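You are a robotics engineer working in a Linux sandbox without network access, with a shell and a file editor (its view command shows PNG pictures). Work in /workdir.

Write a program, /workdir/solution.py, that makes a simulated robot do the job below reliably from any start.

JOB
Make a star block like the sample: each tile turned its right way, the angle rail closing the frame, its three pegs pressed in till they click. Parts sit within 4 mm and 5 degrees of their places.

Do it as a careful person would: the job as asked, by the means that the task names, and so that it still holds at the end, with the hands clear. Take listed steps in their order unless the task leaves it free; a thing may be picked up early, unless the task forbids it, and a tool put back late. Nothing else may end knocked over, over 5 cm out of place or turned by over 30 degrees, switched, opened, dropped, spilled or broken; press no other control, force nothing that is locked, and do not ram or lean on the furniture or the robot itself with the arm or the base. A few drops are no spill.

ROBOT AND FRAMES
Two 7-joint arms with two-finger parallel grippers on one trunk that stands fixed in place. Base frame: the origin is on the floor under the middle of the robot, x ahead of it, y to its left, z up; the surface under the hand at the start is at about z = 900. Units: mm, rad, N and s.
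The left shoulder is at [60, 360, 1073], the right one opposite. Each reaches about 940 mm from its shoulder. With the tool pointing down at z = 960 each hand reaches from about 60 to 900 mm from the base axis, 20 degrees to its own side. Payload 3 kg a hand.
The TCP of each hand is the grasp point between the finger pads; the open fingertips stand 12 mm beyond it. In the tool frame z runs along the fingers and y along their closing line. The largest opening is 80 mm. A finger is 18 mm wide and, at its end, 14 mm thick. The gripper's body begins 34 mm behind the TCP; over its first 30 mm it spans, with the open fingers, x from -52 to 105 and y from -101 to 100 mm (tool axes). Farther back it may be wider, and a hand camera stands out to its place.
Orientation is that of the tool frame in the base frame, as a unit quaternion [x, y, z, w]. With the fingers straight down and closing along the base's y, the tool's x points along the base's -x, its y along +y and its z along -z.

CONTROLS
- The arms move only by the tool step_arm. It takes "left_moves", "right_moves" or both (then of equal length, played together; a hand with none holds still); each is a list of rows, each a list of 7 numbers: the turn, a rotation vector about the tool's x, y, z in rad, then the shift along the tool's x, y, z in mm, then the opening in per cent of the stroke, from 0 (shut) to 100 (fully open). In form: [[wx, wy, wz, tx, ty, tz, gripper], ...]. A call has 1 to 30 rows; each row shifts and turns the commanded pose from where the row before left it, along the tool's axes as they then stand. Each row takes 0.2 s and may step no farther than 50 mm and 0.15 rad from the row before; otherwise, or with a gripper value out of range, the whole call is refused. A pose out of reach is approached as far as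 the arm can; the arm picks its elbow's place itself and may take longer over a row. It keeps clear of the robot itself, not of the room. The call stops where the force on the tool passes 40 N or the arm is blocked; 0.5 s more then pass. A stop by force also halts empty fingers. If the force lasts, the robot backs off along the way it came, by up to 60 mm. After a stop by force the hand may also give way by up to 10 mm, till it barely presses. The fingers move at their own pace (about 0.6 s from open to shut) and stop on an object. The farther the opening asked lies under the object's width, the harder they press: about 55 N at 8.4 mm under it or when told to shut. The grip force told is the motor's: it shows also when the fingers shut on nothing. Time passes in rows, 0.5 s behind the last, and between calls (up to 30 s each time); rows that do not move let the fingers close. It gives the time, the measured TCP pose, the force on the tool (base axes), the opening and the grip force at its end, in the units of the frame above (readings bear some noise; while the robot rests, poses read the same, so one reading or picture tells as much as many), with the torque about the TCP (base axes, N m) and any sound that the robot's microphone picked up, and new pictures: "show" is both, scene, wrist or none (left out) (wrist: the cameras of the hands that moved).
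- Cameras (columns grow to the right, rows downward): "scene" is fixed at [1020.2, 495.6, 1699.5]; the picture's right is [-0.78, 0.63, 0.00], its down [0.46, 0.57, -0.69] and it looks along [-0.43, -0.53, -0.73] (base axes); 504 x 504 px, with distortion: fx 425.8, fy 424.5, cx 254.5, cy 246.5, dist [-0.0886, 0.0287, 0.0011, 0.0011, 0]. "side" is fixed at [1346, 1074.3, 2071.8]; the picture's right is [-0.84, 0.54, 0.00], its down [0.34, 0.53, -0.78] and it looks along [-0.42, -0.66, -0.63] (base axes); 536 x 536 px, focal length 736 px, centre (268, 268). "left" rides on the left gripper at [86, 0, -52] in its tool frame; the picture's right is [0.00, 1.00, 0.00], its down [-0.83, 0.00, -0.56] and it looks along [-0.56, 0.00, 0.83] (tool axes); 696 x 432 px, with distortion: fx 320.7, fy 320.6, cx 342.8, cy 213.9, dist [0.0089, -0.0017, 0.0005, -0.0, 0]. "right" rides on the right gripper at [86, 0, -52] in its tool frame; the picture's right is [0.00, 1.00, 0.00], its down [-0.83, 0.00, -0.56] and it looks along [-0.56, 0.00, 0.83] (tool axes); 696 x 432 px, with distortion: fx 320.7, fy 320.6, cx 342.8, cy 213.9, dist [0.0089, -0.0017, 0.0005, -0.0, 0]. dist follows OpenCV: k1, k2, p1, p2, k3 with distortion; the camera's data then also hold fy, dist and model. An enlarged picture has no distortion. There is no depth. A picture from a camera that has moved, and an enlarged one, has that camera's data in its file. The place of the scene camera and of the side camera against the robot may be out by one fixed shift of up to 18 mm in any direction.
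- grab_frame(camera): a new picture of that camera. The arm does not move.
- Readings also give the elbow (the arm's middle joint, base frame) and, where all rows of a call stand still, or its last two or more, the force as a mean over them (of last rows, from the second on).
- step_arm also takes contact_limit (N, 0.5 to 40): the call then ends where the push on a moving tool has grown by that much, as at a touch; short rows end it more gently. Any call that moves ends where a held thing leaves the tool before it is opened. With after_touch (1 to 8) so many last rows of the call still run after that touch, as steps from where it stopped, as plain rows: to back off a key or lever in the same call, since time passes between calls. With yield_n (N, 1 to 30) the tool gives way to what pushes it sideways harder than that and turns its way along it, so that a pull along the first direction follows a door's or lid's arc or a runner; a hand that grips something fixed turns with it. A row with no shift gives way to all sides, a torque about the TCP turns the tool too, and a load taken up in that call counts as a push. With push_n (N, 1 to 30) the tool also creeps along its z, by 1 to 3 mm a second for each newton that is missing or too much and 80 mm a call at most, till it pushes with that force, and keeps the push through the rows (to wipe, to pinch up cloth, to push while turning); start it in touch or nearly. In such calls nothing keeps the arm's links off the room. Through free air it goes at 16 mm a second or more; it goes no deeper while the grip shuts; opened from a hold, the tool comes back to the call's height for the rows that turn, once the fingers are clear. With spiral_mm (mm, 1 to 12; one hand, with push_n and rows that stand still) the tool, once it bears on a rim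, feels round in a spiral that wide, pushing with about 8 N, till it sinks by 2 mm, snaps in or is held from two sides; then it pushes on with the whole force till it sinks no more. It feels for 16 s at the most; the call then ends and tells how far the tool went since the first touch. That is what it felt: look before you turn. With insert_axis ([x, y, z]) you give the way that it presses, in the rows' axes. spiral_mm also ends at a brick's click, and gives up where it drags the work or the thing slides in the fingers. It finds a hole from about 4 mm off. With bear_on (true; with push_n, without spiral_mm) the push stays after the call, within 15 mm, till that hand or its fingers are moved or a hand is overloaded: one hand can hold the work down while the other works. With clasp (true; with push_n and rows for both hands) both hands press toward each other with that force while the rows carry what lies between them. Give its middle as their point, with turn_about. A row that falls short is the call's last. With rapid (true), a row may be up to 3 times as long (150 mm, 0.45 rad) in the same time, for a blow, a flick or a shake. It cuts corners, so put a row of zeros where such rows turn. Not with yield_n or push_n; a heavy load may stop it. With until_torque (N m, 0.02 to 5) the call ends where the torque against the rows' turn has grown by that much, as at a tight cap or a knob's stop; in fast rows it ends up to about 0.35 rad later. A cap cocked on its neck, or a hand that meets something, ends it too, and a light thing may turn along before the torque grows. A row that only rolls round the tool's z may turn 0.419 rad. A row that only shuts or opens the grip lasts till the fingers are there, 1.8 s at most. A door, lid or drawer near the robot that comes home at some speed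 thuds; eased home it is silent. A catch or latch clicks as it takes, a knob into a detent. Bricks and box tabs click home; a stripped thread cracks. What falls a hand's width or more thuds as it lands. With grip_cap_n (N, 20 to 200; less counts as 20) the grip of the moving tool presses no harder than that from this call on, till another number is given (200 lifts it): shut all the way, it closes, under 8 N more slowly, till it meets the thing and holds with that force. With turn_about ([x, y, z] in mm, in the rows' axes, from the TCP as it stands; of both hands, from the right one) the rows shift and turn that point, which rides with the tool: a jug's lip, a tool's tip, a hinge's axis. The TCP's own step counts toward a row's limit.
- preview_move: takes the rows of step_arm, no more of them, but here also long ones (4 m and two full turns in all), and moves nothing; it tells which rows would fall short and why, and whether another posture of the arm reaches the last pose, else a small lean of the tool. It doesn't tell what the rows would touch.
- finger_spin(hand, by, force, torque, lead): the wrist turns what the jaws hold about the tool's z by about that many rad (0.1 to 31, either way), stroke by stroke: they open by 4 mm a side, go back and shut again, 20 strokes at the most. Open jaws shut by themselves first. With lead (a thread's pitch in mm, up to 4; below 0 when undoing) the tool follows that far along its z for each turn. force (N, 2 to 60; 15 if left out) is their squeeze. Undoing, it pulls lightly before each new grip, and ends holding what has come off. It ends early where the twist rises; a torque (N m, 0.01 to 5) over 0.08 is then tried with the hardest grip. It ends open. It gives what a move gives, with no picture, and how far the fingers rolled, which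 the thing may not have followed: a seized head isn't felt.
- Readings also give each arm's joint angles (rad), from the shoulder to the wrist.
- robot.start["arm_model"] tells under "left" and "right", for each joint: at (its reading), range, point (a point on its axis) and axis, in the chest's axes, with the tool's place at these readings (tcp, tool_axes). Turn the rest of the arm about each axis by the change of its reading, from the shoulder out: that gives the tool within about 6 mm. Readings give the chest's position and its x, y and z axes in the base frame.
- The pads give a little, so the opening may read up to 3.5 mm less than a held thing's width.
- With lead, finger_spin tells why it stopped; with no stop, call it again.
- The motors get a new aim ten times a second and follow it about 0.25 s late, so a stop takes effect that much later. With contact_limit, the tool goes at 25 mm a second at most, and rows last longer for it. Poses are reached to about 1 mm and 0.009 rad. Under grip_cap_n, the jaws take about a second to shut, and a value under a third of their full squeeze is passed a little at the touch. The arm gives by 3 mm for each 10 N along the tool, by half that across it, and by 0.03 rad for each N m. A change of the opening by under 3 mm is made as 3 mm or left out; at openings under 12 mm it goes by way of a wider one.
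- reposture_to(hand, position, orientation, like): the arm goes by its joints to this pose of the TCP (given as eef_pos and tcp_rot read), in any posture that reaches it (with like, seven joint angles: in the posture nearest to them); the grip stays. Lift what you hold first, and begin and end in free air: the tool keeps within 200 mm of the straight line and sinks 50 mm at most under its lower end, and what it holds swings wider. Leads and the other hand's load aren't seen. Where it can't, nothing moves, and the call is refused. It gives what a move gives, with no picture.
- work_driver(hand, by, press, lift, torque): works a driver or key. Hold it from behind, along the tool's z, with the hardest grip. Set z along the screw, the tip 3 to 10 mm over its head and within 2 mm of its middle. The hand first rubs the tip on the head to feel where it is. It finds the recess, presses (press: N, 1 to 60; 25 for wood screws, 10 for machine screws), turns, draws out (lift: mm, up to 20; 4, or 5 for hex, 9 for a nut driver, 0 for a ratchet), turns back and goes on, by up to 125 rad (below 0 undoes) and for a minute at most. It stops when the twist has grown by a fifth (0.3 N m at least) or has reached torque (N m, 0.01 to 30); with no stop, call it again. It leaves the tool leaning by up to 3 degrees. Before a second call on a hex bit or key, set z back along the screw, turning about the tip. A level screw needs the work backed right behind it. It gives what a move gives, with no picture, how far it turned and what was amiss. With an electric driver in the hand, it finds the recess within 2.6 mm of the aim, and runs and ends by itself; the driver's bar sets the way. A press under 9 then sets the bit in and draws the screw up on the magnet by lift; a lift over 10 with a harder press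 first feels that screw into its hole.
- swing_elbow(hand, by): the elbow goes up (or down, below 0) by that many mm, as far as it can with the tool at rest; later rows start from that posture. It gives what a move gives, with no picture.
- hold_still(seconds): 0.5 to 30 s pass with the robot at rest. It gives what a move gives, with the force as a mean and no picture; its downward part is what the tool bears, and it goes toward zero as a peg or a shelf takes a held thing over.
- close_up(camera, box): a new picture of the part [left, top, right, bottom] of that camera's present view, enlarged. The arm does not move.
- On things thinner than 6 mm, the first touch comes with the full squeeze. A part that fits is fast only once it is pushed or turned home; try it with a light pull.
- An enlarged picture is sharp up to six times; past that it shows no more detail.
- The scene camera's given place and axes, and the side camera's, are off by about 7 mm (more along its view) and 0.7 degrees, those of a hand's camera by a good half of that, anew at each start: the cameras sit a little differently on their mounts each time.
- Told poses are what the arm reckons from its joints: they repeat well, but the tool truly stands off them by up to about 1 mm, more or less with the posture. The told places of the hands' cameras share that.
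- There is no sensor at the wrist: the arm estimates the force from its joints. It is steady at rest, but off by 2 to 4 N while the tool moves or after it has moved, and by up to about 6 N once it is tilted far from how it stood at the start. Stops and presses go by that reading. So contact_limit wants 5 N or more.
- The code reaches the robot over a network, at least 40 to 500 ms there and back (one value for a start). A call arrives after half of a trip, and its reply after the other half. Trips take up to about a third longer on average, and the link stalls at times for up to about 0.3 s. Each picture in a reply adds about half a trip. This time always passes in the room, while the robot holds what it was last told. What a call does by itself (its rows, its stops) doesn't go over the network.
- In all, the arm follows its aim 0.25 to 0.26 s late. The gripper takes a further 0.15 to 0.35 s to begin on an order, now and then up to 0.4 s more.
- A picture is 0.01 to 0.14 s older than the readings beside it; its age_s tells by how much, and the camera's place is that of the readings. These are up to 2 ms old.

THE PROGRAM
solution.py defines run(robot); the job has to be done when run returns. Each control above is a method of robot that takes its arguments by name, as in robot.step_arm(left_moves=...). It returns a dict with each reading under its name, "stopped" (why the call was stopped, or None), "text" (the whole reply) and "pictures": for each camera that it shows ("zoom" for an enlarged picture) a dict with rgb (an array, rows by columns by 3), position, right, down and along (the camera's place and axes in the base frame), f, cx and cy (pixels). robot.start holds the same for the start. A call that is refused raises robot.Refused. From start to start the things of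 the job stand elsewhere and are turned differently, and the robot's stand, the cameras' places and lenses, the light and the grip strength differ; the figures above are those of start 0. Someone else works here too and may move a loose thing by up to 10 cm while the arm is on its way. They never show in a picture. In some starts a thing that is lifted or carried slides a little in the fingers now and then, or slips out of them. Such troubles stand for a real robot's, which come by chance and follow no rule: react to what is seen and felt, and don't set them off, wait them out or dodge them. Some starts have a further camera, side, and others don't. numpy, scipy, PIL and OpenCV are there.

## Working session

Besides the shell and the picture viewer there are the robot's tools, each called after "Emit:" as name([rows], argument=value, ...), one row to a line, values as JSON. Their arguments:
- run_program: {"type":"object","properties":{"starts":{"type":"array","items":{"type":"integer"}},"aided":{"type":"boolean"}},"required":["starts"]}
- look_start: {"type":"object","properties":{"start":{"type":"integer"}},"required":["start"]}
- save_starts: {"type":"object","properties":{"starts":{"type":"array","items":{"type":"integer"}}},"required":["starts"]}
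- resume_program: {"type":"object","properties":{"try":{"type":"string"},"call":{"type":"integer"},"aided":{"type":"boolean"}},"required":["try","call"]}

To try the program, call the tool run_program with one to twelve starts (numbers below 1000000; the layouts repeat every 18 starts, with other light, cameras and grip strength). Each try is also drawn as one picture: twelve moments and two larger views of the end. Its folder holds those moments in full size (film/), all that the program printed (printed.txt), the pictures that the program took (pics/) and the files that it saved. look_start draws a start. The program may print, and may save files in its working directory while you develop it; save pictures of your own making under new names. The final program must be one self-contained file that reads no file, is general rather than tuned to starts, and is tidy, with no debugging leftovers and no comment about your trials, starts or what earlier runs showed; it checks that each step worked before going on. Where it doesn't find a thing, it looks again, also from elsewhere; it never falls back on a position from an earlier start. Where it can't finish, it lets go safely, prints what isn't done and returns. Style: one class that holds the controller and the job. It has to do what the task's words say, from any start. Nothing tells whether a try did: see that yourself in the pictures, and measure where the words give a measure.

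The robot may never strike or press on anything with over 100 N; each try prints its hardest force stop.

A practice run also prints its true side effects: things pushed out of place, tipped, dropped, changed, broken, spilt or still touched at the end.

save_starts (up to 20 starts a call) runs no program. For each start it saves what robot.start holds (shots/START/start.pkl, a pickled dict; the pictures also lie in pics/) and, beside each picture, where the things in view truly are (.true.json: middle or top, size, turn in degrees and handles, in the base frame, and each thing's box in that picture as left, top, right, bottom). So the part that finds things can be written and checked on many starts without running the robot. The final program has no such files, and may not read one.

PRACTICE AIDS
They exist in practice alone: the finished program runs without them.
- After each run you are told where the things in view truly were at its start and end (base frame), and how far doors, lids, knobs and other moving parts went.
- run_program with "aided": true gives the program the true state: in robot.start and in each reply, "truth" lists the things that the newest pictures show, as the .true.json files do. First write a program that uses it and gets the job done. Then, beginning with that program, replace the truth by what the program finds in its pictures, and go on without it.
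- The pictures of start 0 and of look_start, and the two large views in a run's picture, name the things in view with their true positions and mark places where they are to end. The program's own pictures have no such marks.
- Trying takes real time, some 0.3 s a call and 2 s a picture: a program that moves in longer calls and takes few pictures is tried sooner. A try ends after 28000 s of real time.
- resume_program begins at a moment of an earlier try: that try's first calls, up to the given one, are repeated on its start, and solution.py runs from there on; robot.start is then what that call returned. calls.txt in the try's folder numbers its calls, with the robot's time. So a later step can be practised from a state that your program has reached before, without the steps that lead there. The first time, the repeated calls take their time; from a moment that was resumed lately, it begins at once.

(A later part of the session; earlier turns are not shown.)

```bash
cd /workdir && cat src/motion.py
```

```text
# ---------------------------------------------------------------- controller and job

class StarBlock:
    def __init__(self, robot):
        self.robot, self.reading = robot, robot.start
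        self.arms = {hand: self.describe_arm(hand) for hand in ("left", "right")}
        self.hand = None                # the hand at work; the other one is parked
        self.board = self.rail = self.holder = self.design = None
        self.fixtures = []              # solids that the hands keep away from
        self.tiles = []                 # loose tiles
        self.vacated = []               # places from which a tile was taken
        self.laid = {}                  # cell: the tile's pose on the board
        self.pinned = []                # the holes whose pegs have clicked

    # ------------------------------------------------------------ arms

    def describe_arm(self, hand):
        model = self.reading["arm_model"][hand]
        point, axis = np.array(model["point"]), np.array(model["axis"])
        flange = np.array(model["tcp"]) - point[5]
        back = abs(flange @ axis[6])
        lens = self.reading["pictures"][hand]
        twist = np.degrees(model["range"][6]) * (1 if hand == "left" else -1)
        return SimpleNamespace(
            shoulder=point[0] + self.reading["chest position"], back=back,
            aside=np.sqrt(flange @ flange - back ** 2), twist=(twist.min() + 14, twist.max() - 14),
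            span=np.linalg.norm(point[3] - point[0]) + np.linalg.norm(point[5] - point[3]) - 7,
            aim=stance_of(self.tool(hand), 0.0), opening=STROKE, mount=np.eye(4), balance=np.ones(3),
            focal=lens["f"], centre=(lens["cx"], lens["cy"]), size=np.array(lens["rgb"].shape[1::-1]))

    def tool(self, hand):
        pose = np.eye(4)
        pose[:3, :3] = Rotation.from_quat(self.reading[hand + "_tcp_rot"]).as_matrix()
        pose[:3, 3] = self.reading[hand + "_eef_pos"]
        return pose

    def overreach(self, hand, stance):
        """By how much the wrist would be too far from the shoulder."""
        arm, pose = self.arms[hand], tool_pose(stance)
        line = pose[:3, 3] - arm.back * pose[:3, 2] - arm.shoulder
        along = line @ pose[:3, 2]
        return np.hypot(along, np.sqrt(line @ line - along ** 2) - arm.aside) - arm.span

    def reachable(self, hand, stance):
        arm, pose = self.arms[hand], tool_pose(stance)
        line = pose[:2, 3] - arm.back * pose[:2, 2] - arm.shoulder[:2]
        twist = stance[3] - np.degrees(np.arctan2(line[1], line[0]))
        return (arm.twist[0] < twist < arm.twist[1] and np.linalg.norm(line) > 280
                and self.overreach(hand, stance) < 0)

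    def stance_for(self, hand, pose):
        """The stance in which the arm reaches this pose of the tool, or None."""
        stance = stance_of(pose, np.mean(self.arms[hand].twist))
        for turns in (0, 360, -360):
            if self.reachable(hand, stance + [0, 0, 0, turns, 0, 0]):
                return stance + [0, 0, 0, turns, 0, 0]
        return None

    def within_reach(self, hand, stance):
        """The stance, drawn toward the shoulder as far as the arm needs."""
        stance = np.array(stance, float)
        inward = self.arms[hand].shoulder[:2] - stance[:2]
        while self.overreach(hand, stance) > 3:
            stance[:2] += 2 * inward / np.linalg.norm(inward)
        return stance

    def send(self, hand, stances, **options):
        """Play one row for each stance. Returns why the arm stopped, or None."""
        arm = self.arms[hand]
        for first in range(0, len(stances), 30):
            rows, pose = [], tool_pose(arm.aim)
            for stance in stances[first:first + 30]:
                step, pose = inverse(pose) @ tool_pose(stance), tool_pose(stance)
                turn = Rotation.from_matrix(step[:3, :3]).as_rotvec()
                rows.append(np.r_[turn, step[:3, 3], arm.opening / STROKE * 100].tolist())
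            self.reading = self.robot.step_arm(**{hand + "_moves": rows}, **options)
            actual = stance_of(self.tool(hand), stance[3])
            print(hand[0], self.robot.ncall, _fmt(actual), self.reading[hand + "_joint angles"], file=open("joints.txt", "a"))  #DBG
            miss = actual - stance
            if self.reading["stopped"] or np.abs(miss).max() > 3:
                self.note('STOP', hand, (self.reading['stopped'] or '')[:70], stance, miss)  #DBG
                arm.aim = actual
                return self.reading["stopped"] or "the hand fell short"
            arm.aim = stance + 0.2 * miss
        return None

    def move(self, hand, *waypoints, pace=45.0, opening=None, **options):
        """Go through the waypoints in straight lines, by at most pace mm a row."""
        arm = self.arms[hand]
        if opening is not None:
            arm.opening = float(np.clip(opening, 0, STROKE))
        stances, start = [], arm.aim
        for goal in waypoints:
            change = np.asarray(goal, float) - start
            turn = np.hypot(abs(change[3]) + 0.5 * abs(change[4]), np.hypot(*change[4:]))
            count = max(1, int(np.ceil(max(np.linalg.norm(change[:3]) / pace, turn / 8.0))))
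            stances += [self.within_reach(hand, start + change * k / count) for k in range(1, count)]
            start = start + change
            stances += [start, start]
        return self.send(hand, stances, **options)

    def lift(self, hand, by):
        return self.move(hand, self.within_reach(hand, raised(self.arms[hand].aim, by)), pace=15)

    def grip(self, hand, opening):
        self.arms[hand].opening = float(np.clip(opening, 0, STROKE))
        self.send(hand, [self.arms[hand].aim])
        return self.reading[hand + "_width"]

    def parts(self, but=None):
        """The solids of everything that lies on and round the board."""
        bodies = [(PLAIN_TILE, self.board @ pose) for pose in self.laid.values()]
        bodies += [(PLAIN_TILE, tile.pose) for tile in self.tiles if tile.quality > SURE]
        bodies += [(BOARD_SHAPE, self.board), (RAIL_SHAPE, self.rail), (HOLDER_SHAPE, self.holder)]
        bodies += [(PEG_SHAPE, self.peg_pose(hole)) for hole in self.pinned]
        return [solid for body, pose in bodies if pose is not None and pose is not but
                for solid in solids(body, pose)]

    def clearance(self, stance, opening, but=None):
        """The spare room of a hand that comes down to this stance."""
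        points, needs = hand_points(opening)
        points = place(tool_pose(stance), points)
        gaps = points[:, 2] - TABLE_Z + 1
        for back, low, high in self.parts(but) + self.fixtures:
            local = place(back, points)
            gaps = np.minimum(gaps, np.maximum((local - high).max(1), (low - local)[:, :2].max(1)))
        return (gaps - needs).min()

    def travel(self, hand, goal, floor=OVERHEAD, **options):
        """Go to a stance, crossing no lower than floor and turning where there is room."""
        start, opening = self.arms[hand].aim, self.arms[hand].opening
        first, last = (self.within_reach(hand, raised(end, max(0, floor - end[2]))) for end in (start, goal))
        ways = [[first, last], [first, np.r_[last[:3], first[3:]], last],
                [first, np.r_[first[:3], last[3:]], last]]
        if self.board is not None:
            middle = place(self.board, [-100, -50, max(first[2], last[2]) - MAT_Z])
            ways.append([first, np.r_[middle, first[3:]], np.r_[middle, last[3:]], last])
        ways = [[self.within_reach(hand, stance) for stance in way] for way in ways]

        def room(way):
            return min(0.0, *(self.clearance(a + (b - a) * k / 10, opening)
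                              for a, b in zip(way, way[1:]) for k in range(1, 10)))

        way = ways[0] if room(ways[0]) == 0 else max(ways, key=room)
        way = [b for a, b in zip([start, *way], [*way, goal]) if np.abs(b - a).max() > 0.5]
        return self.move(hand, *way, **options) if way else None

    def unwind(self, hand):
        """Many moves wind the shoulder's joints up toward their limits: set them back in free air."""
        joints = self.reading[hand + "_joint angles"]
        if max(abs(joints[0] - POSTURE[0]), abs(joints[2])) > 1.3:
            self.note("unwind", hand, joints)  #DBG
            rest = np.array([620, 150 if hand == "left" else -150, 1160, 0, 0, 0.0])
            self.travel(hand, rest, floor=1080)
            turn = Rotation.from_matrix(tool_pose(rest)[:3, :3]).as_quat().tolist()
            self.reading = self.robot.reposture_to(hand=hand, position=rest[:3].tolist(), orientation=turn,
                                                   like=POSTURE)
            self.arms[hand].aim = stance_of(self.tool(hand), 0.0)

    def use(self, hand):
        """Make this the working hand and park the other one."""
        if hand != self.hand:
            self.park("left" if hand == "right" else "right")
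            self.hand = hand
        self.unwind(hand)

    def park(self, hand):
        side = 1 if hand == "left" else -1
        aim = self.arms[hand].aim
        above = self.within_reach(hand, raised(aim, max(0, 1080 - aim[2])))
        self.move(hand, above, [450, side * 250, 1220, 0, 0, 0], [330, side * 520, 1250, 0, 0, 0])

    # ------------------------------------------------------------ looking

    def look(self, hand, points=None):
        """A picture from the hand's camera; with points, enlarged to the part that holds them."""
        arm, tool, width = self.arms[hand], self.tool(hand), self.reading[hand + "_width"]
        if points is None:
            picture = self.robot.grab_frame(camera=hand)["pictures"][hand]
        else:
            local = place(inverse(tool @ arm.mount @ CAMERA), points)
            pixels = local[:, :2] / local[:, 2:] * arm.focal + arm.centre
            half = arm.size / 2 * np.clip((np.ptp(pixels, axis=0) / arm.size).max(), 1 / 6, 0.99)
            middle = np.clip((pixels.min(0) + pixels.max(0)) / 2, half, arm.size - half)
            box = np.r_[middle - half, middle + half].round().astype(int).tolist()
            picture = self.robot.close_up(camera=hand, box=box)["pictures"]["zoom"]
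        self.keep(picture, tool, arm, width)  #DBG
        return make_view(picture, tool, arm.mount, arm.balance, width)

    def viewpoint(self, hand, point, away, yaw=None, pitch=0.0):
        """The stance nearest to that yaw and pitch from which the camera faces the point."""
        yaw = self.arms[hand].aim[3] if yaw is None else yaw
        target = place(CAMERA, [0, -0.06 * away, away])
        options = itertools.product(np.arange(-300, 301, 10), np.arange(-30, 36, 5))
        for turn, lean in sorted(options, key=lambda o: abs(o[0]) / 4 + abs(o[1] - pitch)):
            stance = np.array([0, 0, 0, yaw + turn, lean, 0], float)
            stance[:3] = point - place(tool_pose(stance), target)
            if self.reachable(hand, stance) and self.clearance(stance, STROKE) > 5:
                return stance
        return None

    def inspect(self, hand, point, away, yaw=0.0, pitch=15.0, radius=None):
        """Look at a point from that far away, enlarging a square of the radius if one is given."""
        self.use(hand)
        stance = self.viewpoint(hand, point, away, yaw, pitch)
        if stance is not None:
            self.travel(hand, stance, opening=0)
        return self.look(hand, radius and point + square(radius))
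```

```bash
cd /workdir && sed -n 1,330p src/job.py
```

```text
    # ------------------------------------------------------------ getting to know the scene

    def locate_board(self):
        """Find the board in a wide view and calibrate the right camera on it."""
        self.use("right")
        for x, y, yaw in ((540, -175, 0), (500, -50, 20), (500, -300, 0), (450, 100, 30), (420, -175, 0)):
            self.travel("right", np.array([x, y, 1260, yaw, 15, 0.0]), opening=0)
            self.board = find_board(self.look("right"), (x + 160, y))
            if self.board is not None and self.calibrate_camera("right", 20.0):
                return
        raise RuntimeError("I can't find the board")

    def calibrate_camera(self, hand, trust):
        """Learn the camera's true place on the hand and its colour cast from views of the board."""
        arm, side = self.arms[hand], 1 if hand == "right" else -1
        views = [self.inspect(hand, place(self.board, [0, 0, FLOOR_H]), away, side * yaw, pitch, 118)
                 for yaw, pitch, away in ((0, 25, 300), (0, -15, 260), (90, 10, 280), (180, 25, 300))]
        guesses = [self.board @ frame(x, y, z) for x, y, z in itertools.product((-6, 6), repeat=3)]
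        fits = [best_fit(view, BOARD_SHAPE, guesses, [8, 8, 8, 2, 0, 0]) for view in views]
        for _ in range(2):
            fits = [fit(view, BOARD_SHAPE, found.pose, [3, 3, 3, 1, 1.5, 1.5]) for view, found in zip(views, fits)]
            self.note("cal", hand, [100 * found.quality for found in fits])  #DBG
            good = [(view, found) for view, found in zip(views, fits) if found.quality > 0.75]
            if len(good) < 2:
                return False
            mount, board, spread = calibrate(*zip(*good), self.board, trust)
            fits = [SimpleNamespace(pose=view.camera @ inverse(camera_pose(view, mount)) @ board) for view in views]
        self.note("mount", hand, coords(inverse(CAMERA) @ mount @ CAMERA), coords(board), spread)  #DBG
        if len(good) < 3 or spread > 0.6:
            return False
        floor = list(itertools.product(range(-60, 61, 10), range(-60, 61, 10), [FLOOR_H]))
        colours = np.concatenate([colours_at(view, place(found.pose, floor)) for view, found in good])
        red, blue = np.median(chroma(colours), 0) - (0.26, 0.42)
        arm.mount, arm.balance = mount, arm.balance * np.exp([-red, 0, blue])
        self.board = frame(*board[:2, 3], MAT_Z, coords(board)[3])
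        return True

    def study_sample(self):
        """Read the design off the sample, and keep the hands away from that side of the table."""
        for x, y, yaw in ((60, -360, -70), (60, -300, -50), (300, 0, 0), (60, 360, 70)):
            view = self.inspect("right", place(self.board, [x, y, 90]), 470, yaw, -25)
            found = read_sample(view)
            if found is None:
                continue
            closer = read_sample(self.look("right", place(found[1], square(150))))
            if closer is not None and closer[0] == found[0]:
                self.design, face = closer
                self.fixtures.append((inverse(face), np.array([-104, -104, -200]), np.array([104, 104, 17])))
                self.note("sample", "".join(k[0] + str(t // 90) for k, t in self.design.values()))  #DBG
                return
        raise RuntimeError("I can't read the sample")

    def wanted(self, kind):
        """How many tiles of a kind are still to be laid."""
        return sum(self.design[cell][0] == kind for cell in CELLS if cell not in self.laid)

    def note_tiles(self, view, centre, radius):
        """Bring the list of loose tiles up to date with a view. Returns those seen in it."""
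        known = [tile.pose for tile in self.tiles if np.linalg.norm(tile.pose[:2, 3] - centre[:2]) < radius]
        blinds = solids(BOARD_SHAPE, self.board)
        blinds += [solid for pose in self.laid.values() for solid in solids(PLAIN_TILE, self.board @ pose)]
        seen = []
        for tile in find_tiles(view, centre, radius, known, blinds):
            rivals = [other for other in self.tiles if distance(tile.pose, other.pose) < 0.85 * TILE]
            for other in rivals:
                if other.kind == tile.kind and distance(tile.pose, other.pose) < 5:
                    tile.quality = max(tile.quality, other.quality) + 0.03
            if self.within_area(tile.pose) and all(tile.quality >= min(other.quality, 0.88) for other in rivals):
                self.tiles = [other for other in self.tiles if all(other is not rival for rival in rivals)] + [tile]
                seen.append(tile)
        return seen

    def within_area(self, pose):
        """Whether a loose thing could lie here: off the board and clear of the fixtures."""
        on_board = np.abs(place(inverse(self.board), pose[:3, 3])[:2]).max() < BOARD + 15
        return not on_board and not any(np.all((low < place(back, pose[:3, 3])) & (place(back, pose[:3, 3]) < high))
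                                        for back, low, high in self.fixtures)

    def survey(self):
        """Look round the board till all tiles that are still wanted, the rail and the pegs are found."""
        self.tiles = []
        spots = ((-60, -150, 370, 0), (-90, 190, 370, 20), (-190, 380, 330, 30), (100, 160, 300, 0),
                 (100, -200, 300, 0), (-200, -150, 300, 0), (-200, 130, 300, 0))
        for turn, (x, y, away, yaw) in itertools.product((0, 50), spots):
            point = place(self.board, [x, y, 0])
            view = self.inspect("right", point, away - turn, yaw + turn)
            self.note_tiles(view, point, 340)
            if self.rail is None:
                self.rail = find_rail(view, point, 340, solids(BOARD_SHAPE, self.board, 1))
            if self.holder is None:
                self.holder = find_holder(view, point, 340)
            good = [tile.kind for tile in self.tiles if tile.quality > SURE]
            self.note("survey", x, y, len(self.tiles), len(good), self.rail is not None, self.holder is not None)  #DBG
            if (all(good.count(kind) >= self.wanted(kind) for kind in STOCK)
                    and self.rail is not None and self.holder is not None):
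                break

    def view_board(self, blinds=()):
        """Look down on the board and measure anew where it lies."""
        view = self.inspect(self.hand, place(self.board, [0, 0, FLOOR_H]), 250, 0, 20, 125)
        found = fit(view, BOARD_SHAPE, self.board, [6, 6, 0, 3, 0, 0], [*self.parts(self.board), *blinds])
        self.note("board", found.quality, coords(inverse(self.board) @ found.pose)[[0, 1, 3]])  #DBG
        if found.quality < 0.55:
            raise RuntimeError("I have lost sight of the board")
        self.board = found.pose
        return view

    # ------------------------------------------------------------ handling

    def holds(self, hand, tile, sides=(0, 90, 180, 270)):
        """The ways to take a tile, each with its hold (the tool's pose in the tile's frame)."""
        for lean, side, height in itertools.product(LEANS, sides, (4.0, 6.5)):
            width, back = (TILE, 24) if side % 90 == 0 else (TILE * np.sqrt(2), TIP)
            hold = frame(yaw=side) @ tool_pose([back * np.sin(np.radians(lean)), 0, height + lowest(lean), 0, lean, 0])
            stance = self.stance_for(hand, tile.pose @ hold)
            opening = stance is not None and self.widest_opening(stance, tile.pose, width)
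            if opening:
                cost = abs(lean) / 4 + (width + 18 - opening) / 3 + 2 * (height - 4) + (width - TILE) / 2
                yield SimpleNamespace(hand=hand, tile=tile, hold=hold, stance=stance, width=width, cost=cost)

    def widest_opening(self, stance, pose, width):
        """The widest opening with which the hand has room round the part at this pose, or None."""
        openings = [width + spare for spare in (18, 12, 8, 5)]
        return next((opening for opening in openings if self.clearance(stance, opening, pose) > 0.5), None)

    def setting(self, hand, hold, cell, turn):
        """Where to set a held tile down: short of its cell, with room for the finger between."""
        goal = cell_pose(cell, turn)
        axis = int(np.argmax(np.abs((goal @ hold)[:2, 1])))
        ahead, aside = np.eye(3)[axis], np.eye(3)[1 - axis]
        for gap in (19, 31, 43, 55, 67):
            guided = gap < 35 or cell[1 - axis] == 0
            pose = frame(*(-gap * ahead - (0.3 if guided else 1.5) * aside)) @ goal
            stance = self.stance_for(hand, self.board @ pose @ hold)
            if stance is not None and pose[axis, 3] > 16 - BOARD and self.clearance(stance, 44) > 0:
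                return SimpleNamespace(pose=pose, stance=stance, axis=axis, gap=gap, turn=turn,
                                       aside=self.board[:3, :3] @ aside)
        return None

    def direct_way(self, tiles, cell):
        """The best way for the right hand to bring one of the tiles to the cell, or None."""
        kind, turn = self.design[cell]
        options = [way for tile in tiles for way in self.holds("right", tile)]
        best, least = None, np.inf
        for way in sorted(options, key=lambda way: way.cost):
            for each in (0, 90, 180, 270) if kind == "plain" else [turn]:
                setting = way.cost < least and self.setting("right", way.hold, cell, each)
                if setting:
                    cost = way.cost + (setting.gap - 19) / 12 + abs(setting.stance[3] - way.stance[3]) / 200
                    if cost < least:
                        best, least, way.turn = way, cost, each
        return best

    def fetch(self, tiles, cell):
        """Move a tile that can't be laid from where it is to a free place from which it can."""
        places = sorted(self.vacated, key=lambda pose: distance(pose, self.board @ frame(-200, -50)))
        options = [way for hand in ("right", "left") for tile in tiles
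                   for way in self.holds(hand, tile, range(0, 360, 45))]
        for way in sorted(options, key=lambda way: way.cost + (way.hand == "left")):
            for spot, turn in itertools.product(places, (0, 45, -45, 90, -90, 135, -135, 180)):
                moved = SimpleNamespace(**vars(way.tile))
                moved.pose = frame(*spot[:3, 3], coords(way.tile.pose)[3] + turn)
                stance = self.stance_for(way.hand, moved.pose @ way.hold)
                if (stance is None or self.clearance(stance, way.width + 8) < 2 or not self.vacant(spot)
                        or not self.direct_way([moved], cell)):
                    continue
                self.note("fetch", way.hand, way.stance, stance)  #DBG
                if self.take(way):
                    self.travel(way.hand, raised(stance, 35))
                    if self.loaded(way.hand) and self.set_down(way.hand, stance, way.width + 8):
                        self.tiles.append(moved)
                return True
        return False

    def vacant(self, pose):
        """Whether a tile could be set down here, turned any way."""
        spots = place(pose, [(x, y, 0) for x in range(-30, 31, 10) for y in range(-30, 31, 10)])
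        return not any(np.all((low < local)[:, :2] & (local < high)[:, :2], 1).any()
                       for back, low, high in self.parts() for local in [place(back, spots)])

    def take(self, way):
        """Look at the tile from close by and pick it up. Returns whether it is in the hand."""
        hand, tile = way.hand, way.tile
        self.use(hand)
        if self.travel(hand, stance_of(tool_pose(way.stance) @ frame(z=-75), way.stance[3]), opening=58):
            return False
        seen = self.note_tiles(self.look(hand), tile.pose[:3, 3], 140)
        self.tiles = [other for other in self.tiles if other is not tile]
        fresh = next((other for other in seen if other.kind == tile.kind and distance(other.pose, tile.pose) < 10), None)
        self.note("take", hand, tile.kind, way.stance, fresh and coords(inverse(tile.pose) @ fresh.pose)[:4], fresh and fresh.quality)  #DBG
        if fresh is None:
            return False
        turn = coords(inverse(fresh.pose) @ tile.pose)[3]
        if tile.kind == "plain":
            fresh.pose = fresh.pose @ frame(yaw=turn - wrap(turn, 90))
        elif abs(turn) > 20:
            return False
        stance = stance_of(fresh.pose @ way.hold, way.stance[3])
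        opening = self.widest_opening(stance, fresh.pose, way.width)
        if opening is None or self.overreach(hand, stance) > 5:
            return False
        if not self.grasp(hand, stance, opening, TILE, way.width):
            return False
        self.tiles = [other for other in self.tiles if other is not fresh]
        self.vacated.append(fresh.pose)
        return True

    def grasp(self, hand, stance, opening, *widths):
        """Come down round a part of about such widths, close on it and lift. Returns whether it is held."""
        self.move(hand, self.within_reach(hand, raised(stance, 20)), opening=opening)
        stopped = self.move(hand, stance, contact_limit=10)
        held = not stopped and min(widths) - 4.5 < self.grip(hand, 0) < max(widths) + 2.5
        self.note("  grasp", opening, bool(stopped), self.reading[hand + "_width"], self.reading[hand + "_grip_force"])  #DBG
        if not held:
            self.grip(hand, opening)
        self.lift(hand, 25)
        return held

    def loaded(self, hand):
        """Whether the shut fingers have something between them."""
        if self.reading["stopped"]:
            self.grip(hand, 0)
        if self.reading[hand + "_width"] < 4: self.note("SLIP", self.arms[hand].aim)  #DBG
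        return self.reading[hand + "_width"] > 4

    def check_hold(self, hand, body, hold):
        """The hold as it now is, or None if the part has slipped out."""
        if not self.loaded(hand):
            return None
        slide = measure_hold(self.look(hand), body, hold)
        self.note("  hold", *measure_hold.last)  #DBG
        if slide is None:
            return hold
        x, _, z, _, pitch, _ = coords(slide)
        return hold @ inverse(frame(x, 0, z, 0, pitch * (abs(pitch) > 1.5)))

    def set_down(self, hand, stance, opening, aside=np.zeros(3)):
        """Lower the load beside its place, slide it over by aside, let go and lift the hand."""
        beside = stance - np.r_[aside, 0, 0, 0]
        self.move(hand, self.within_reach(hand, raised(beside, 22)))
        stopped = self.move(hand, raised(beside, 1.5), raised(stance, 1.5), raised(stance, 0.3), contact_limit=8)
        self.note("  down", bool(stopped), stance_of(self.tool(hand), stance[3]) - stance, self.reading[hand + "_ft_force"])  #DBG
        if stopped and self.arms[hand].aim[2] > stance[2] + 6:
            self.move(hand, self.within_reach(hand, raised(beside, 35)))
            return False
        self.grip(hand, opening)
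        self.lift(hand, 26)
        return True

    def push(self, point, ahead, run, but=None):
        """With the flank of the shut fingers, push over the last run mm up to the point.

        The point's height is that of the fingertips.
        """
        hand, heading = self.hand, np.degrees(np.arctan2(ahead[1], ahead[0]))
        tips = np.array([(x, y, z) for x, y in rectangle(FINGER_W / 2, FINGER_T) for z in (TIP, TIP - 8)])
        options = []
        for lean, yaw in itertools.product((0, 5, -5, 10, -10, 15, -15, 20, -20), (-90, 90)):
            for pitch, roll in ((lean, 0), (0, lean)):
                pose = tool_pose([0, 0, 0, heading + yaw, pitch, roll])
                corners = place(pose, tips)
                pose[:3, 3] = point - (corners @ ahead).max() * ahead - [0, 0, corners[:, 2].min()]
                end = self.stance_for(hand, pose)
                if end is not None:
                    options.append((abs(lean) + abs(end[3] - self.arms[hand].aim[3]) / 30, len(options), end))
        for _, _, end in sorted(options):
            start = end - np.r_[run * ahead, 0, 0, 0]
            if min(self.clearance(stance, 0, but) for stance in (start, end - np.r_[4 * ahead, 0, 0, 0])) < 0:
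                continue
            self.travel(hand, raised(start, 20), floor=start[2] + 20, opening=0)
            stopped = self.move(hand, start, contact_limit=8) or self.move(hand, end, contact_limit=12)
            self.note("  push", end, bool(stopped), stance_of(self.tool(hand), end[3]) - end, self.reading[hand + "_ft_force"])  #DBG
            back = self.arms[hand].aim - np.r_[3 * ahead, 0, 0, 0]
            self.move(hand, back, self.within_reach(hand, raised(back, 30)))
            return not stopped
        self.note("  no push", point, ahead)  #DBG
        return False

    # ------------------------------------------------------------ the tiles

    def push_tile(self, pose, cell, axis, extra=0.5):
        """Push the tile at this pose on the board along one axis into its cell."""
        goal = cell_pose(cell)[:3, 3]
        point = pose[:3, 3] + [0, 0, 4]
        point[axis] = goal[axis] - TILE / 2 + extra
        run = point[axis] - place(pose, TILE_CORNERS)[:, axis].min() + 5
        return self.push(place(self.board, point), self.board[:3, axis], run)

    def seat(self, cell, pose, turn):
        """Check the tile that should be in the cell and nudge it home. Returns whether it is there."""
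        kind, goal = self.design[cell][0], cell_pose(cell, turn)
        for attempt in range(5):
            view = self.view_board(solids(PLAIN_TILE, self.board @ pose, 3))
            rough = fit(view, body_of(kind), self.board @ pose, [9, 9, 0, 10, 0, 0], self.parts())
            tile = measure_tile(view, rough.pose, self.parts())
            if tile is None or tile.kind != kind:
                self.note("  NOT SEATED", rough.quality, coords(inverse(self.board) @ rough.pose))  #DBG
                return False
            pose = inverse(self.board) @ tile.pose
            short, askew = (goal - pose)[:2, 3], wrap(coords(inverse(goal) @ pose)[3], 90 if kind == "plain" else 360)
            self.note("  seat", cell, short, askew, tile.quality)  #DBG
            if abs(askew) > 30:
                return False
            if short.max() < (1.3 if attempt < 2 else 2.5) and abs(askew) < (2 if attempt < 2 else 4):
                self.laid[cell] = pose
                return True
            axis = int(np.argmax(short))
            self.push_tile(pose, cell, axis, 0.4 * (attempt + 2))
            pose[axis, 3] = goal[axis, 3]
        return False

    def lay(self, cell):
        kind, surveyed = self.design[cell][0], False
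        for _ in range(10):
            tiles = [tile for tile in self.tiles if tile.kind == kind]
            tiles = [tile for tile in tiles if tile.quality > SURE] or tiles
            way = self.direct_way(tiles, cell)
            if way is None:
                if not self.fetch(tiles, cell):
                    if surveyed:
                        break
                    self.survey()
                    surveyed = True
                continue
            if not self.take(way):
                continue
            setting = self.setting("right", way.hold, cell, way.turn)
            self.travel("right", self.within_reach("right", raised(setting.stance, 30)))
            hold = self.check_hold("right", body_of(kind), way.hold)
```

```bash
cd /workdir && sed -n 331,800p src/job.py; cat dev/build.py dev/debug.py dev/res.py dev/lib.py dev/ed.py
```

```text
            if hold is None:
                continue
            setting = self.setting("right", hold, cell, way.turn) or setting
            if not self.set_down("right", setting.stance, 44, 4 * setting.aside):
                raise RuntimeError("a tile won't go down")
            self.push_tile(setting.pose, cell, setting.axis)
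            if self.seat(cell, cell_pose(cell, way.turn), way.turn):
                return
        raise RuntimeError(f"I can't get a {kind} tile into row {cell[0] + 1}, column {cell[1] + 1}")

    # ------------------------------------------------------------ the rail

    def rail_way(self):
        """The best way to take the rail by a leg and set it down beside the tiles, or None."""
        options = []
        for axis, along, side, lean in itertools.product((0, 1), (42, 32, 56), (0, 180), LEANS):
            ahead, aside = np.eye(3)[axis], np.eye(3)[1 - axis]
            grip = frame(*along * aside, 90 * (1 - axis) + side)
            hold = grip @ tool_pose([0, 0, 3.5 + lowest(lean), 0, lean, 0])
            slant = frame(*along * aside, 3 * (2 * axis - 1)) @ frame(*-along * aside)
            pose = frame(*-16.5 * ahead - 1.5 * aside) @ frame(RAIL_SEAT, RAIL_SEAT, FLOOR_H) @ slant
            stance, landing = (self.stance_for("right", each @ hold) for each in (self.rail, self.board @ pose))
            if stance is None or landing is None or abs(landing[3] - stance[3]) > 185:
                continue
            if self.clearance(stance, 36, self.rail) > 0.5 and self.clearance(landing, 22, self.rail) > -1:
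                options.append(SimpleNamespace(hold=hold, stance=stance, pose=pose, axis=axis,
                                               cost=abs(lean) / 4 + abs(along - 42) / 8 + axis))
        return min(options, key=lambda way: way.cost, default=None)

    def bring_rail(self):
        """Carry the rail onto the board. Returns whether it was set down there."""
        way = self.rail_way()
        if way is None:
            raise RuntimeError("I can't get hold of the rail")
        self.travel("right", stance_of(tool_pose(way.stance) @ frame(z=-110), way.stance[3]), opening=36)
        known, self.rail = self.rail, None
        self.rail = find_rail(self.look("right"), known[:3, 3], 200, self.parts(), [known])
        self.note("rail", way.stance, self.rail is not None and coords(inverse(known) @ self.rail))  #DBG
        if self.rail is None or distance(self.rail, known) > 10:
            return False
        if not self.grasp("right", stance_of(self.rail @ way.hold, way.stance[3]), 36, RAIL_W):
            return False
        self.rail = None
        landing = self.stance_for("right", self.board @ way.pose @ way.hold)
        self.travel("right", self.within_reach("right", raised(landing, 30)))
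        hold = self.check_hold("right", RAIL_SHAPE, way.hold)
        if hold is None:
            return False
        landing = stance_of(self.board @ way.pose @ hold, landing[3])
        if not self.set_down("right", landing, 22, 2.5 * self.board[:3, 1 - way.axis]):
            raise RuntimeError("the rail won't go down")
        self.rail = self.board @ way.pose
        return True

    def push_rail(self, axis, along):
        """Push a leg till the finger meets the board's side below it, so that the two are flush."""
        point = np.array([along, along, FLOOR_H - 5])
        point[axis] = 0.5 - BOARD
        face = place(inverse(self.board) @ self.rail, np.roll([[-RAIL_W / 2, along - RAIL_SEAT + k] for k in (-12, 12)], axis, 1) @ np.eye(2, 3))
        run = point[axis] - min(face[:, axis].min(), -BOARD) + 6
        self.push(place(self.board, point), self.board[:3, axis], run, self.rail)

    def seat_rail(self):
        """Push the rail home till its holes stand over those of the board. Returns whether they do."""
        for attempt in range(10):
            view = self.view_board(solids(RAIL_SHAPE, self.board @ frame(RAIL_SEAT, RAIL_SEAT, FLOOR_H), 1))
            last, home = coords(inverse(self.board) @ self.rail), np.array([RAIL_SEAT, RAIL_SEAT, FLOOR_H, 0, 0, 0])
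            guesses = [self.board @ frame(*last + (home - last) * share) for share in (1, 0.66, 0.33, 0)]
            found = best_fit(view, RAIL_SHAPE, guesses, [6, 6, 0, 3, 0, 0], self.parts(self.rail))
            found = fit(view, RAIL_SHAPE, found.pose, [3, 3, 0, 1.5, 0, 0], self.parts(self.rail))
            short = RAIL_HOLES + RAIL_SEAT - place(inverse(self.board) @ found.pose, RAIL_HOLES @ np.eye(2, 3))[:, :2]
            self.note("  rail seat", found.quality, short)  #DBG
            if found.quality < 0.6:
                return False
            self.rail = found.pose
            if short.max() < 0.9 + 0.05 * attempt and short.min() > -1.3 - 0.1 * attempt:
                return True
            legs = [(short[[0, 1 + axis], axis], axis) for axis in (0, 1)]
            (corner, end), axis = max(legs, key=lambda leg: leg[0].max())
            along = -48 if min(corner, end) > 0.5 * max(corner, end) else 55 if end > corner else -75
            self.push_rail(axis, along)
        return False

    def close_frame(self):
        self.use("right")
        for _ in range(4):
            if self.rail is None:
                self.survey()
            if self.rail is not None and self.bring_rail() and self.seat_rail():
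                return
        raise RuntimeError("I can't close the frame with the rail")

    # ------------------------------------------------------------ the pegs

    def peg_pose(self, hole, depth=SHAFT_H):
        """The pose of a peg whose tip is that deep in one of the rail's holes."""
        return self.rail @ frame(*RAIL_HOLES[hole], RAIL_H + HEAD_H + SHAFT_H - depth)

    def pegs_in_holder(self):
        """Look at the holder. Returns the poses of the pegs in it."""
        if self.holder is not None:
            point = place(self.holder, [0, 0, HOLDER_H])
            view = self.inspect(self.hand, point, 210, radius=90)
            self.holder = find_holder(view, point, 120, [self.holder])
        if self.holder is None:
            return []
        slots = [self.holder @ frame(0, k * PEG_SPACING, HOLDER_H + PEG_PROUD) for k in (-1, 0, 1)]
        found = []
        for slot in slots:
            found += filter(None, [measure_peg(view, slot, [3, 3, 0, 0, 0, 0], solids(HOLDER_SHAPE, self.holder))])
            self.note("slot", *measure_peg.last)  #DBG
        return [peg.pose for peg in found]

    def peg_holds(self, peg):
        """The holds on a peg's head: from above if it stands, at a slant if it lies."""
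        if slope(peg) < 45:
            return [frame(yaw=side) @ tool_pose([0, 0, lowest(lean) - HEAD_H, 0, lean, 0])
                    for lean in LEANS for side in range(0, 360, 30)]
        heading = np.degrees(np.arctan2(-peg[1, 2], -peg[0, 2]))
        head = frame(*place(peg, [0, 0, -HEAD_H / 2]), heading + 180)
        return [inverse(peg) @ head @ tool_pose([5, 0, lowest(lean) - HEAD_R + 2, 0, lean, 0]) for lean in (50, 45, 40)]

    def over_hole(self, hand, hold, hole, near_yaw):
        """The pose of a held peg in the hole, turned so that the arm reaches it with room, or None."""
        options = []
        for turn in range(0, 360, 15):
            pose = self.peg_pose(hole, RAIL_H) @ frame(yaw=turn)
            stance = self.stance_for(hand, pose @ hold)
            if stance is not None and self.clearance(stance, 26) > 0.5:
                options.append((abs(stance[3] - near_yaw), turn, pose))
        return min(options)[2] if options else None

    def peg_way(self, pegs, hole):
        """The best way to bring one of the pegs to the hole, or None."""
        options = []
        for hand, peg in itertools.product(("right", "left"), pegs):
            for hold in self.peg_holds(peg):
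                stance = self.stance_for(hand, peg @ hold)
                if stance is not None and self.clearance(stance, 30) > 0.3:
                    cost = abs(stance[4]) + 3 * (hand != self.hand) + abs(stance[3]) / 60
                    cost += self.overreach("right", stance) / 200
                    options.append(SimpleNamespace(hand=hand, peg=peg, hold=hold, stance=stance, cost=cost))
        options.sort(key=lambda way: way.cost)
        return next((way for way in options if self.over_hole(way.hand, way.hold, hole, 0) is not None), None)

    def take_peg(self, way):
        """Look at the peg from close by and pick it up. Returns whether it is in the hand."""
        self.use(way.hand)
        if self.travel(way.hand, stance_of(tool_pose(way.stance) @ frame(z=-45), way.stance[3]), opening=30):
            return False
        view = self.look(way.hand, way.peg[:3, 3] + square(38))
        reach = [4, 4, 0, 0, 0, 0] if slope(way.peg) < 45 else [0, 4, 4, 0, 0, 8]
        found = measure_peg(view, way.peg, reach, self.parts())
        self.note("peg", way.hand, way.stance, found and coords(inverse(way.peg) @ found.pose), *measure_peg.last)  #DBG
        return found is not None and self.grasp(way.hand, stance_of(found.pose @ way.hold, way.stance[3]), 30, 2 * HEAD_R)

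    def stand_peg(self, hand, hold, hole):
        """Lower the held peg into the hole and let go. Returns whether it stands there."""
        arm = self.arms[hand]
        probes = [(0, 0), (1.3, 0), (-1.3, 0), (0, 1.3), (0, -1.3), (2.8, 0), (-2.8, 0), (0, 0)]
        for _ in range(len(probes) + 3):
            goal = self.over_hole(hand, hold, hole, arm.aim[3])
            if goal is None or not probes:
                return False
            above = raised(self.stance_for(hand, goal @ hold), RAIL_H + 12)
            self.travel(hand, above, floor=above[2])
            if not self.loaded(hand):
                return False
            view = self.look(hand, place(goal, [*square(26, -25), *square(26, 30)]))
            before, hold = hold, measure_held_peg(view, hold)
            blinds = solids(PEG_SHAPE, view.tool @ inverse(hold), 2) + self.parts(self.rail)
            rail = fit(view, RAIL_SHAPE, self.rail, [3, 3, 0, 0, 0, 0], blinds)
            self.note("  aim", hole, *measure_held_peg.last, rail.quality, rail.count, coords(inverse(self.rail) @ rail.pose)[:2])  #DBG
            if slope(before @ inverse(hold)) > 4:
                continue
            if rail.quality > 0.5:
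                goal[:3, 3] += (rail.pose - self.rail)[:3, 3]
            end = stance_of(goal @ hold, arm.aim[3])
            end[:2] += frame(yaw=end[3])[:2, :2] @ probes.pop(0)
            self.move(hand, raised(end, RAIL_H + 4))
            self.move(hand, end, pace=3, contact_limit=8)
            self.note("  lower", stance_of(self.tool(hand), end[3]) - end, self.reading[hand + "_ft_force"])  #DBG
            if self.tool(hand)[2, 3] < end[2] + 7 and self.loaded(hand):
                self.grip(hand, 26)
                self.lift(hand, 30)
                return True
        return False

    def press_peg(self, hole):
        """Press on the peg's head with the shut fingers. Returns whether it clicked home."""
        home = self.peg_pose(hole)[:3, 3]
        options = [(hand, self.stance_for(hand, tool_pose([*home + [0, 0, lowest(lean)], yaw, lean, 0])))
                   for lean in LEANS for hand in (self.hand, "right") for yaw in (0, 90, -90, 180)]
        hand, end = next(((hand, end) for hand, end in options if end is not None), (None, None))
        if end is None:
            return False
        self.use(hand)
        for force in (30, 38):
            self.travel(hand, raised(end, 24), floor=end[2] + 24, opening=0)
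            self.move(hand, raised(end, -14), pace=1.4, contact_limit=force)
            clicked = any(sound in str(self.reading.get("heard")) for sound in ("snap", "click"))
            proud = self.tool(hand)[2, 3] - end[2]
            self.note("  press", hand, end, clicked, proud, self.reading[hand + "_ft_force"], self.reading.get('heard'))  #DBG
            self.move(hand, self.within_reach(hand, raised(end, 30)))
            if clicked:
                return True
        return False

    def pin(self, hole):
        for _ in range(6):
            way = self.peg_way(self.pegs_in_holder(), hole)
            if way is None:
                self.holder = None
                self.survey()
            elif self.take_peg(way):
                self.lift(way.hand, 20)
                if self.stand_peg(way.hand, way.hold, hole) and self.press_peg(hole):
                    self.pinned.append(hole)
                    return
        raise RuntimeError("I can't get a peg in")

    # ------------------------------------------------------------ the whole job

    def work(self):
        self.locate_board()
        self.fixtures.append((inverse(self.board), np.array([-165, -700, 0]), np.array([400, -342, 300])))
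        self.study_sample()
        self.use("left")
        if not self.calibrate_camera("left", 0.7):
            raise RuntimeError("I can't calibrate the left camera")
        self.survey()
        for cell in CELLS:
            self.lay(cell)
        self.close_frame()
        for hole in (2, 0, 1):
            self.pin(hole)


def run(robot):
    job = StarBlock(robot)
    try:
        job.work()
    except RuntimeError as trouble:
        print("Not done:", trouble)
    job.park(job.hand)
import sys,os
src=''.join(open(f'/workdir/src/{n}.py').read() for n in ('head','vision','finders','motion','job'))
if 'final' in sys.argv:
    src=''.join(l for l in src.splitlines(True) if '#DBG' not in l)
else:
    src+=open('/workdir/dev/debug.py').read()
    for extra in sys.argv[1:]: src+=open(extra).read()
compile(src,'solution.py','exec')
open('/workdir/solution.py','w').write(src); print(len(src.splitlines()),'lines')


def _fmt(x):
    if isinstance(x, (float, np.floating)): return "%.2f" % x
    if isinstance(x, (np.ndarray, list)):
        try: return "[" + " ".join("%.1f" % v for v in np.ravel(x)) + "]"
        except Exception: pass
    return str(x)
def _note(self, *a):
    with open("log.txt", "a") as f:
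        f.write("%5.0f p%d c%d " % (self.reading["time_s"], getattr(self, "npic", 0) - 1, getattr(self.robot, "ncall", 0)) + " ".join(_fmt(x) for x in a) + "\n")
def _keep(self, picture, tool, arm, width):
    import pickle
    self.npic = getattr(self, "npic", 0) + 1
    p = {k: v for k, v in picture.items() if k != "rgb"}
    st = {k: getattr(self, k) for k in vars(self) if k not in ("robot", "reading")}
    with open("views.pk", "ab") as f: pickle.dump((p, tool, arm.mount, arm.balance, width, st, getattr(self.robot, "ncall", 0)), f)
StarBlock.note, StarBlock.keep = _note, _keep
class _Count:
    def __init__(self, robot): self.r, self.ncall, self.start, self.Refused = robot, 0, robot.start, robot.Refused
    def __getattr__(self, name):
        f = getattr(self.r, name)
        def call(**k):
            self.ncall += 1
            out = f(**k)
            snd = [l for l in out.get("text", "").split("\n") if "sound" in l.lower() or "heard" in l.lower()]
            if snd:
                with open("log.txt", "a") as g: g.write("      c%d SOUND %s\n" % (self.ncall, snd))
            return out
        return call
_run = run
def run(robot):
    import traceback, time
    t = time.process_time()
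    try: _run(_Count(robot))
    except Exception: print(traceback.format_exc()[-900:])
    print("cpu %.0f" % (time.process_time() - t))
# python3 dev/res.py RUN PIC body.py  -> solution.py that restores the job state at that picture and runs body(job); prints call number
import sys, pickle, base64, zlib, subprocess, glob
run,k,body=sys.argv[1],int(sys.argv[2]),sys.argv[3]
out=[]
with open(f'/workdir/runs/{run}/views.pk','rb') as f:
    while True:
        try: out.append(pickle.load(f))
        except EOFError: break
st,nc=out[k][5],out[k][6]
st.pop('npic',None)
base=st.pop('base',0)
blob=base64.b64encode(zlib.compress(pickle.dumps(st))).decode()
open('/workdir/dev/_res.py','w').write(f'''
def _run(robot):
    import pickle, base64, zlib
    job = StarBlock.__new__(StarBlock)
    job.__dict__.update(_DEFAULTS())
    job.__dict__.update(pickle.loads(zlib.decompress(base64.b64decode("{blob}"))))
    job.robot, job.reading = robot, robot.start
    robot.ncall = {nc}
    body(job)
def _DEFAULTS(): return dict(pinned=[])
'''+open(body).read())
subprocess.run(['python3','/workdir/dev/build.py','/workdir/dev/_res.py'])
print('resume',run,'call',nc)
import sys, json, glob, pickle, time, os
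import numpy as np, cv2
np.set_printoptions(precision=2,suppress=True,linewidth=160)
exec(open('/workdir/src/head.py').read()+open('/workdir/src/vision.py').read()+open('/workdir/src/finders.py').read())
def start_view(s,hand='right'):
    d=pickle.load(open(f'/workdir/shots/{s}/start.pkl','rb'))
    T=np.eye(4); T[:3,:3]=Rotation.from_quat(d[hand+'_tcp_rot']).as_matrix(); T[:3,3]=d[hand+'_eef_pos']
    th={}
    for f in glob.glob(f'/workdir/shots/{s}/pics/*.true.json'):
        for t in json.load(open(f))['things']: th[tuple(t['centre'])]=t
    return make_view(d['pictures'][hand],T,np.eye(4),np.ones(3),80),list(th.values())
def draw(im,view,body,pose,col=(255,0,255),k=1):
    ok=in_sight(view,place(pose,body.edges.mean(1)),solids(body,pose,-0.4))
    for a,b in project(view,place(pose,body.edges[ok])):
        cv2.line(im,tuple(int(x) for x in ((a+.5)*k-.5)*16),tuple(int(x) for x in ((b+.5)*k-.5)*16),col,1,cv2.LINE_AA,4)
def show(ims,cols=2,out='/workdir/dev/a.png',w=696,h=432):
    ims=[cv2.resize(np.clip(i,0,255).astype(np.uint8),(w,h),interpolation=cv2.INTER_AREA) for i in ims]
    while len(ims)%cols: ims.append(ims[0]*0)
    cv2.imwrite(out,np.vstack([np.hstack(ims[i:i+cols]) for i in range(0,len(ims),cols)])[...,::-1])
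exec(open('/workdir/src/motion.py').read()+open('/workdir/src/job.py').read())
StarBlock.note=lambda self,*a: print(*a)
def load(run):
    d=glob.glob(f'/workdir/runs/{run}')[0]; out=[]
    files=[f for f in sorted(glob.glob(d+'/pics/*.png')) if not os.path.basename(f).startswith('000')]
    with open(d+'/views.pk','rb') as f:
        while True:
            try: out.append(pickle.load(f))
            except EOFError: break
    files=files[-len(out):]
    def get(k):
        p,tool,mount,bal,width,st,nc=out[k]
        v=make_view({**p,'rgb':cv2.imread(files[k])[...,::-1]},tool,mount,bal,width)
        j=StarBlock.__new__(StarBlock); j.__dict__.update(st); v.call=nc
        return v,j
    get.n=len(out)
    return get
def sub(path,*pairs):
    s=open(path).read()
    for a,b in zip(pairs[::2],pairs[1::2]):
        assert s.count(a)==1,(path,s.count(a),a)
        s=s.replace(a,b)
    open(path,'w').write(s)
def between(path,a,b,new):
    s=open(path).read(); i=s.index(a); j=s.index(b,i+1) if b else len(s)
    open(path,'w').write(s[:i]+new+s[j:])
```

```bash
cd /workdir && python3 dev/build.py
```

```text
1549 lines
```

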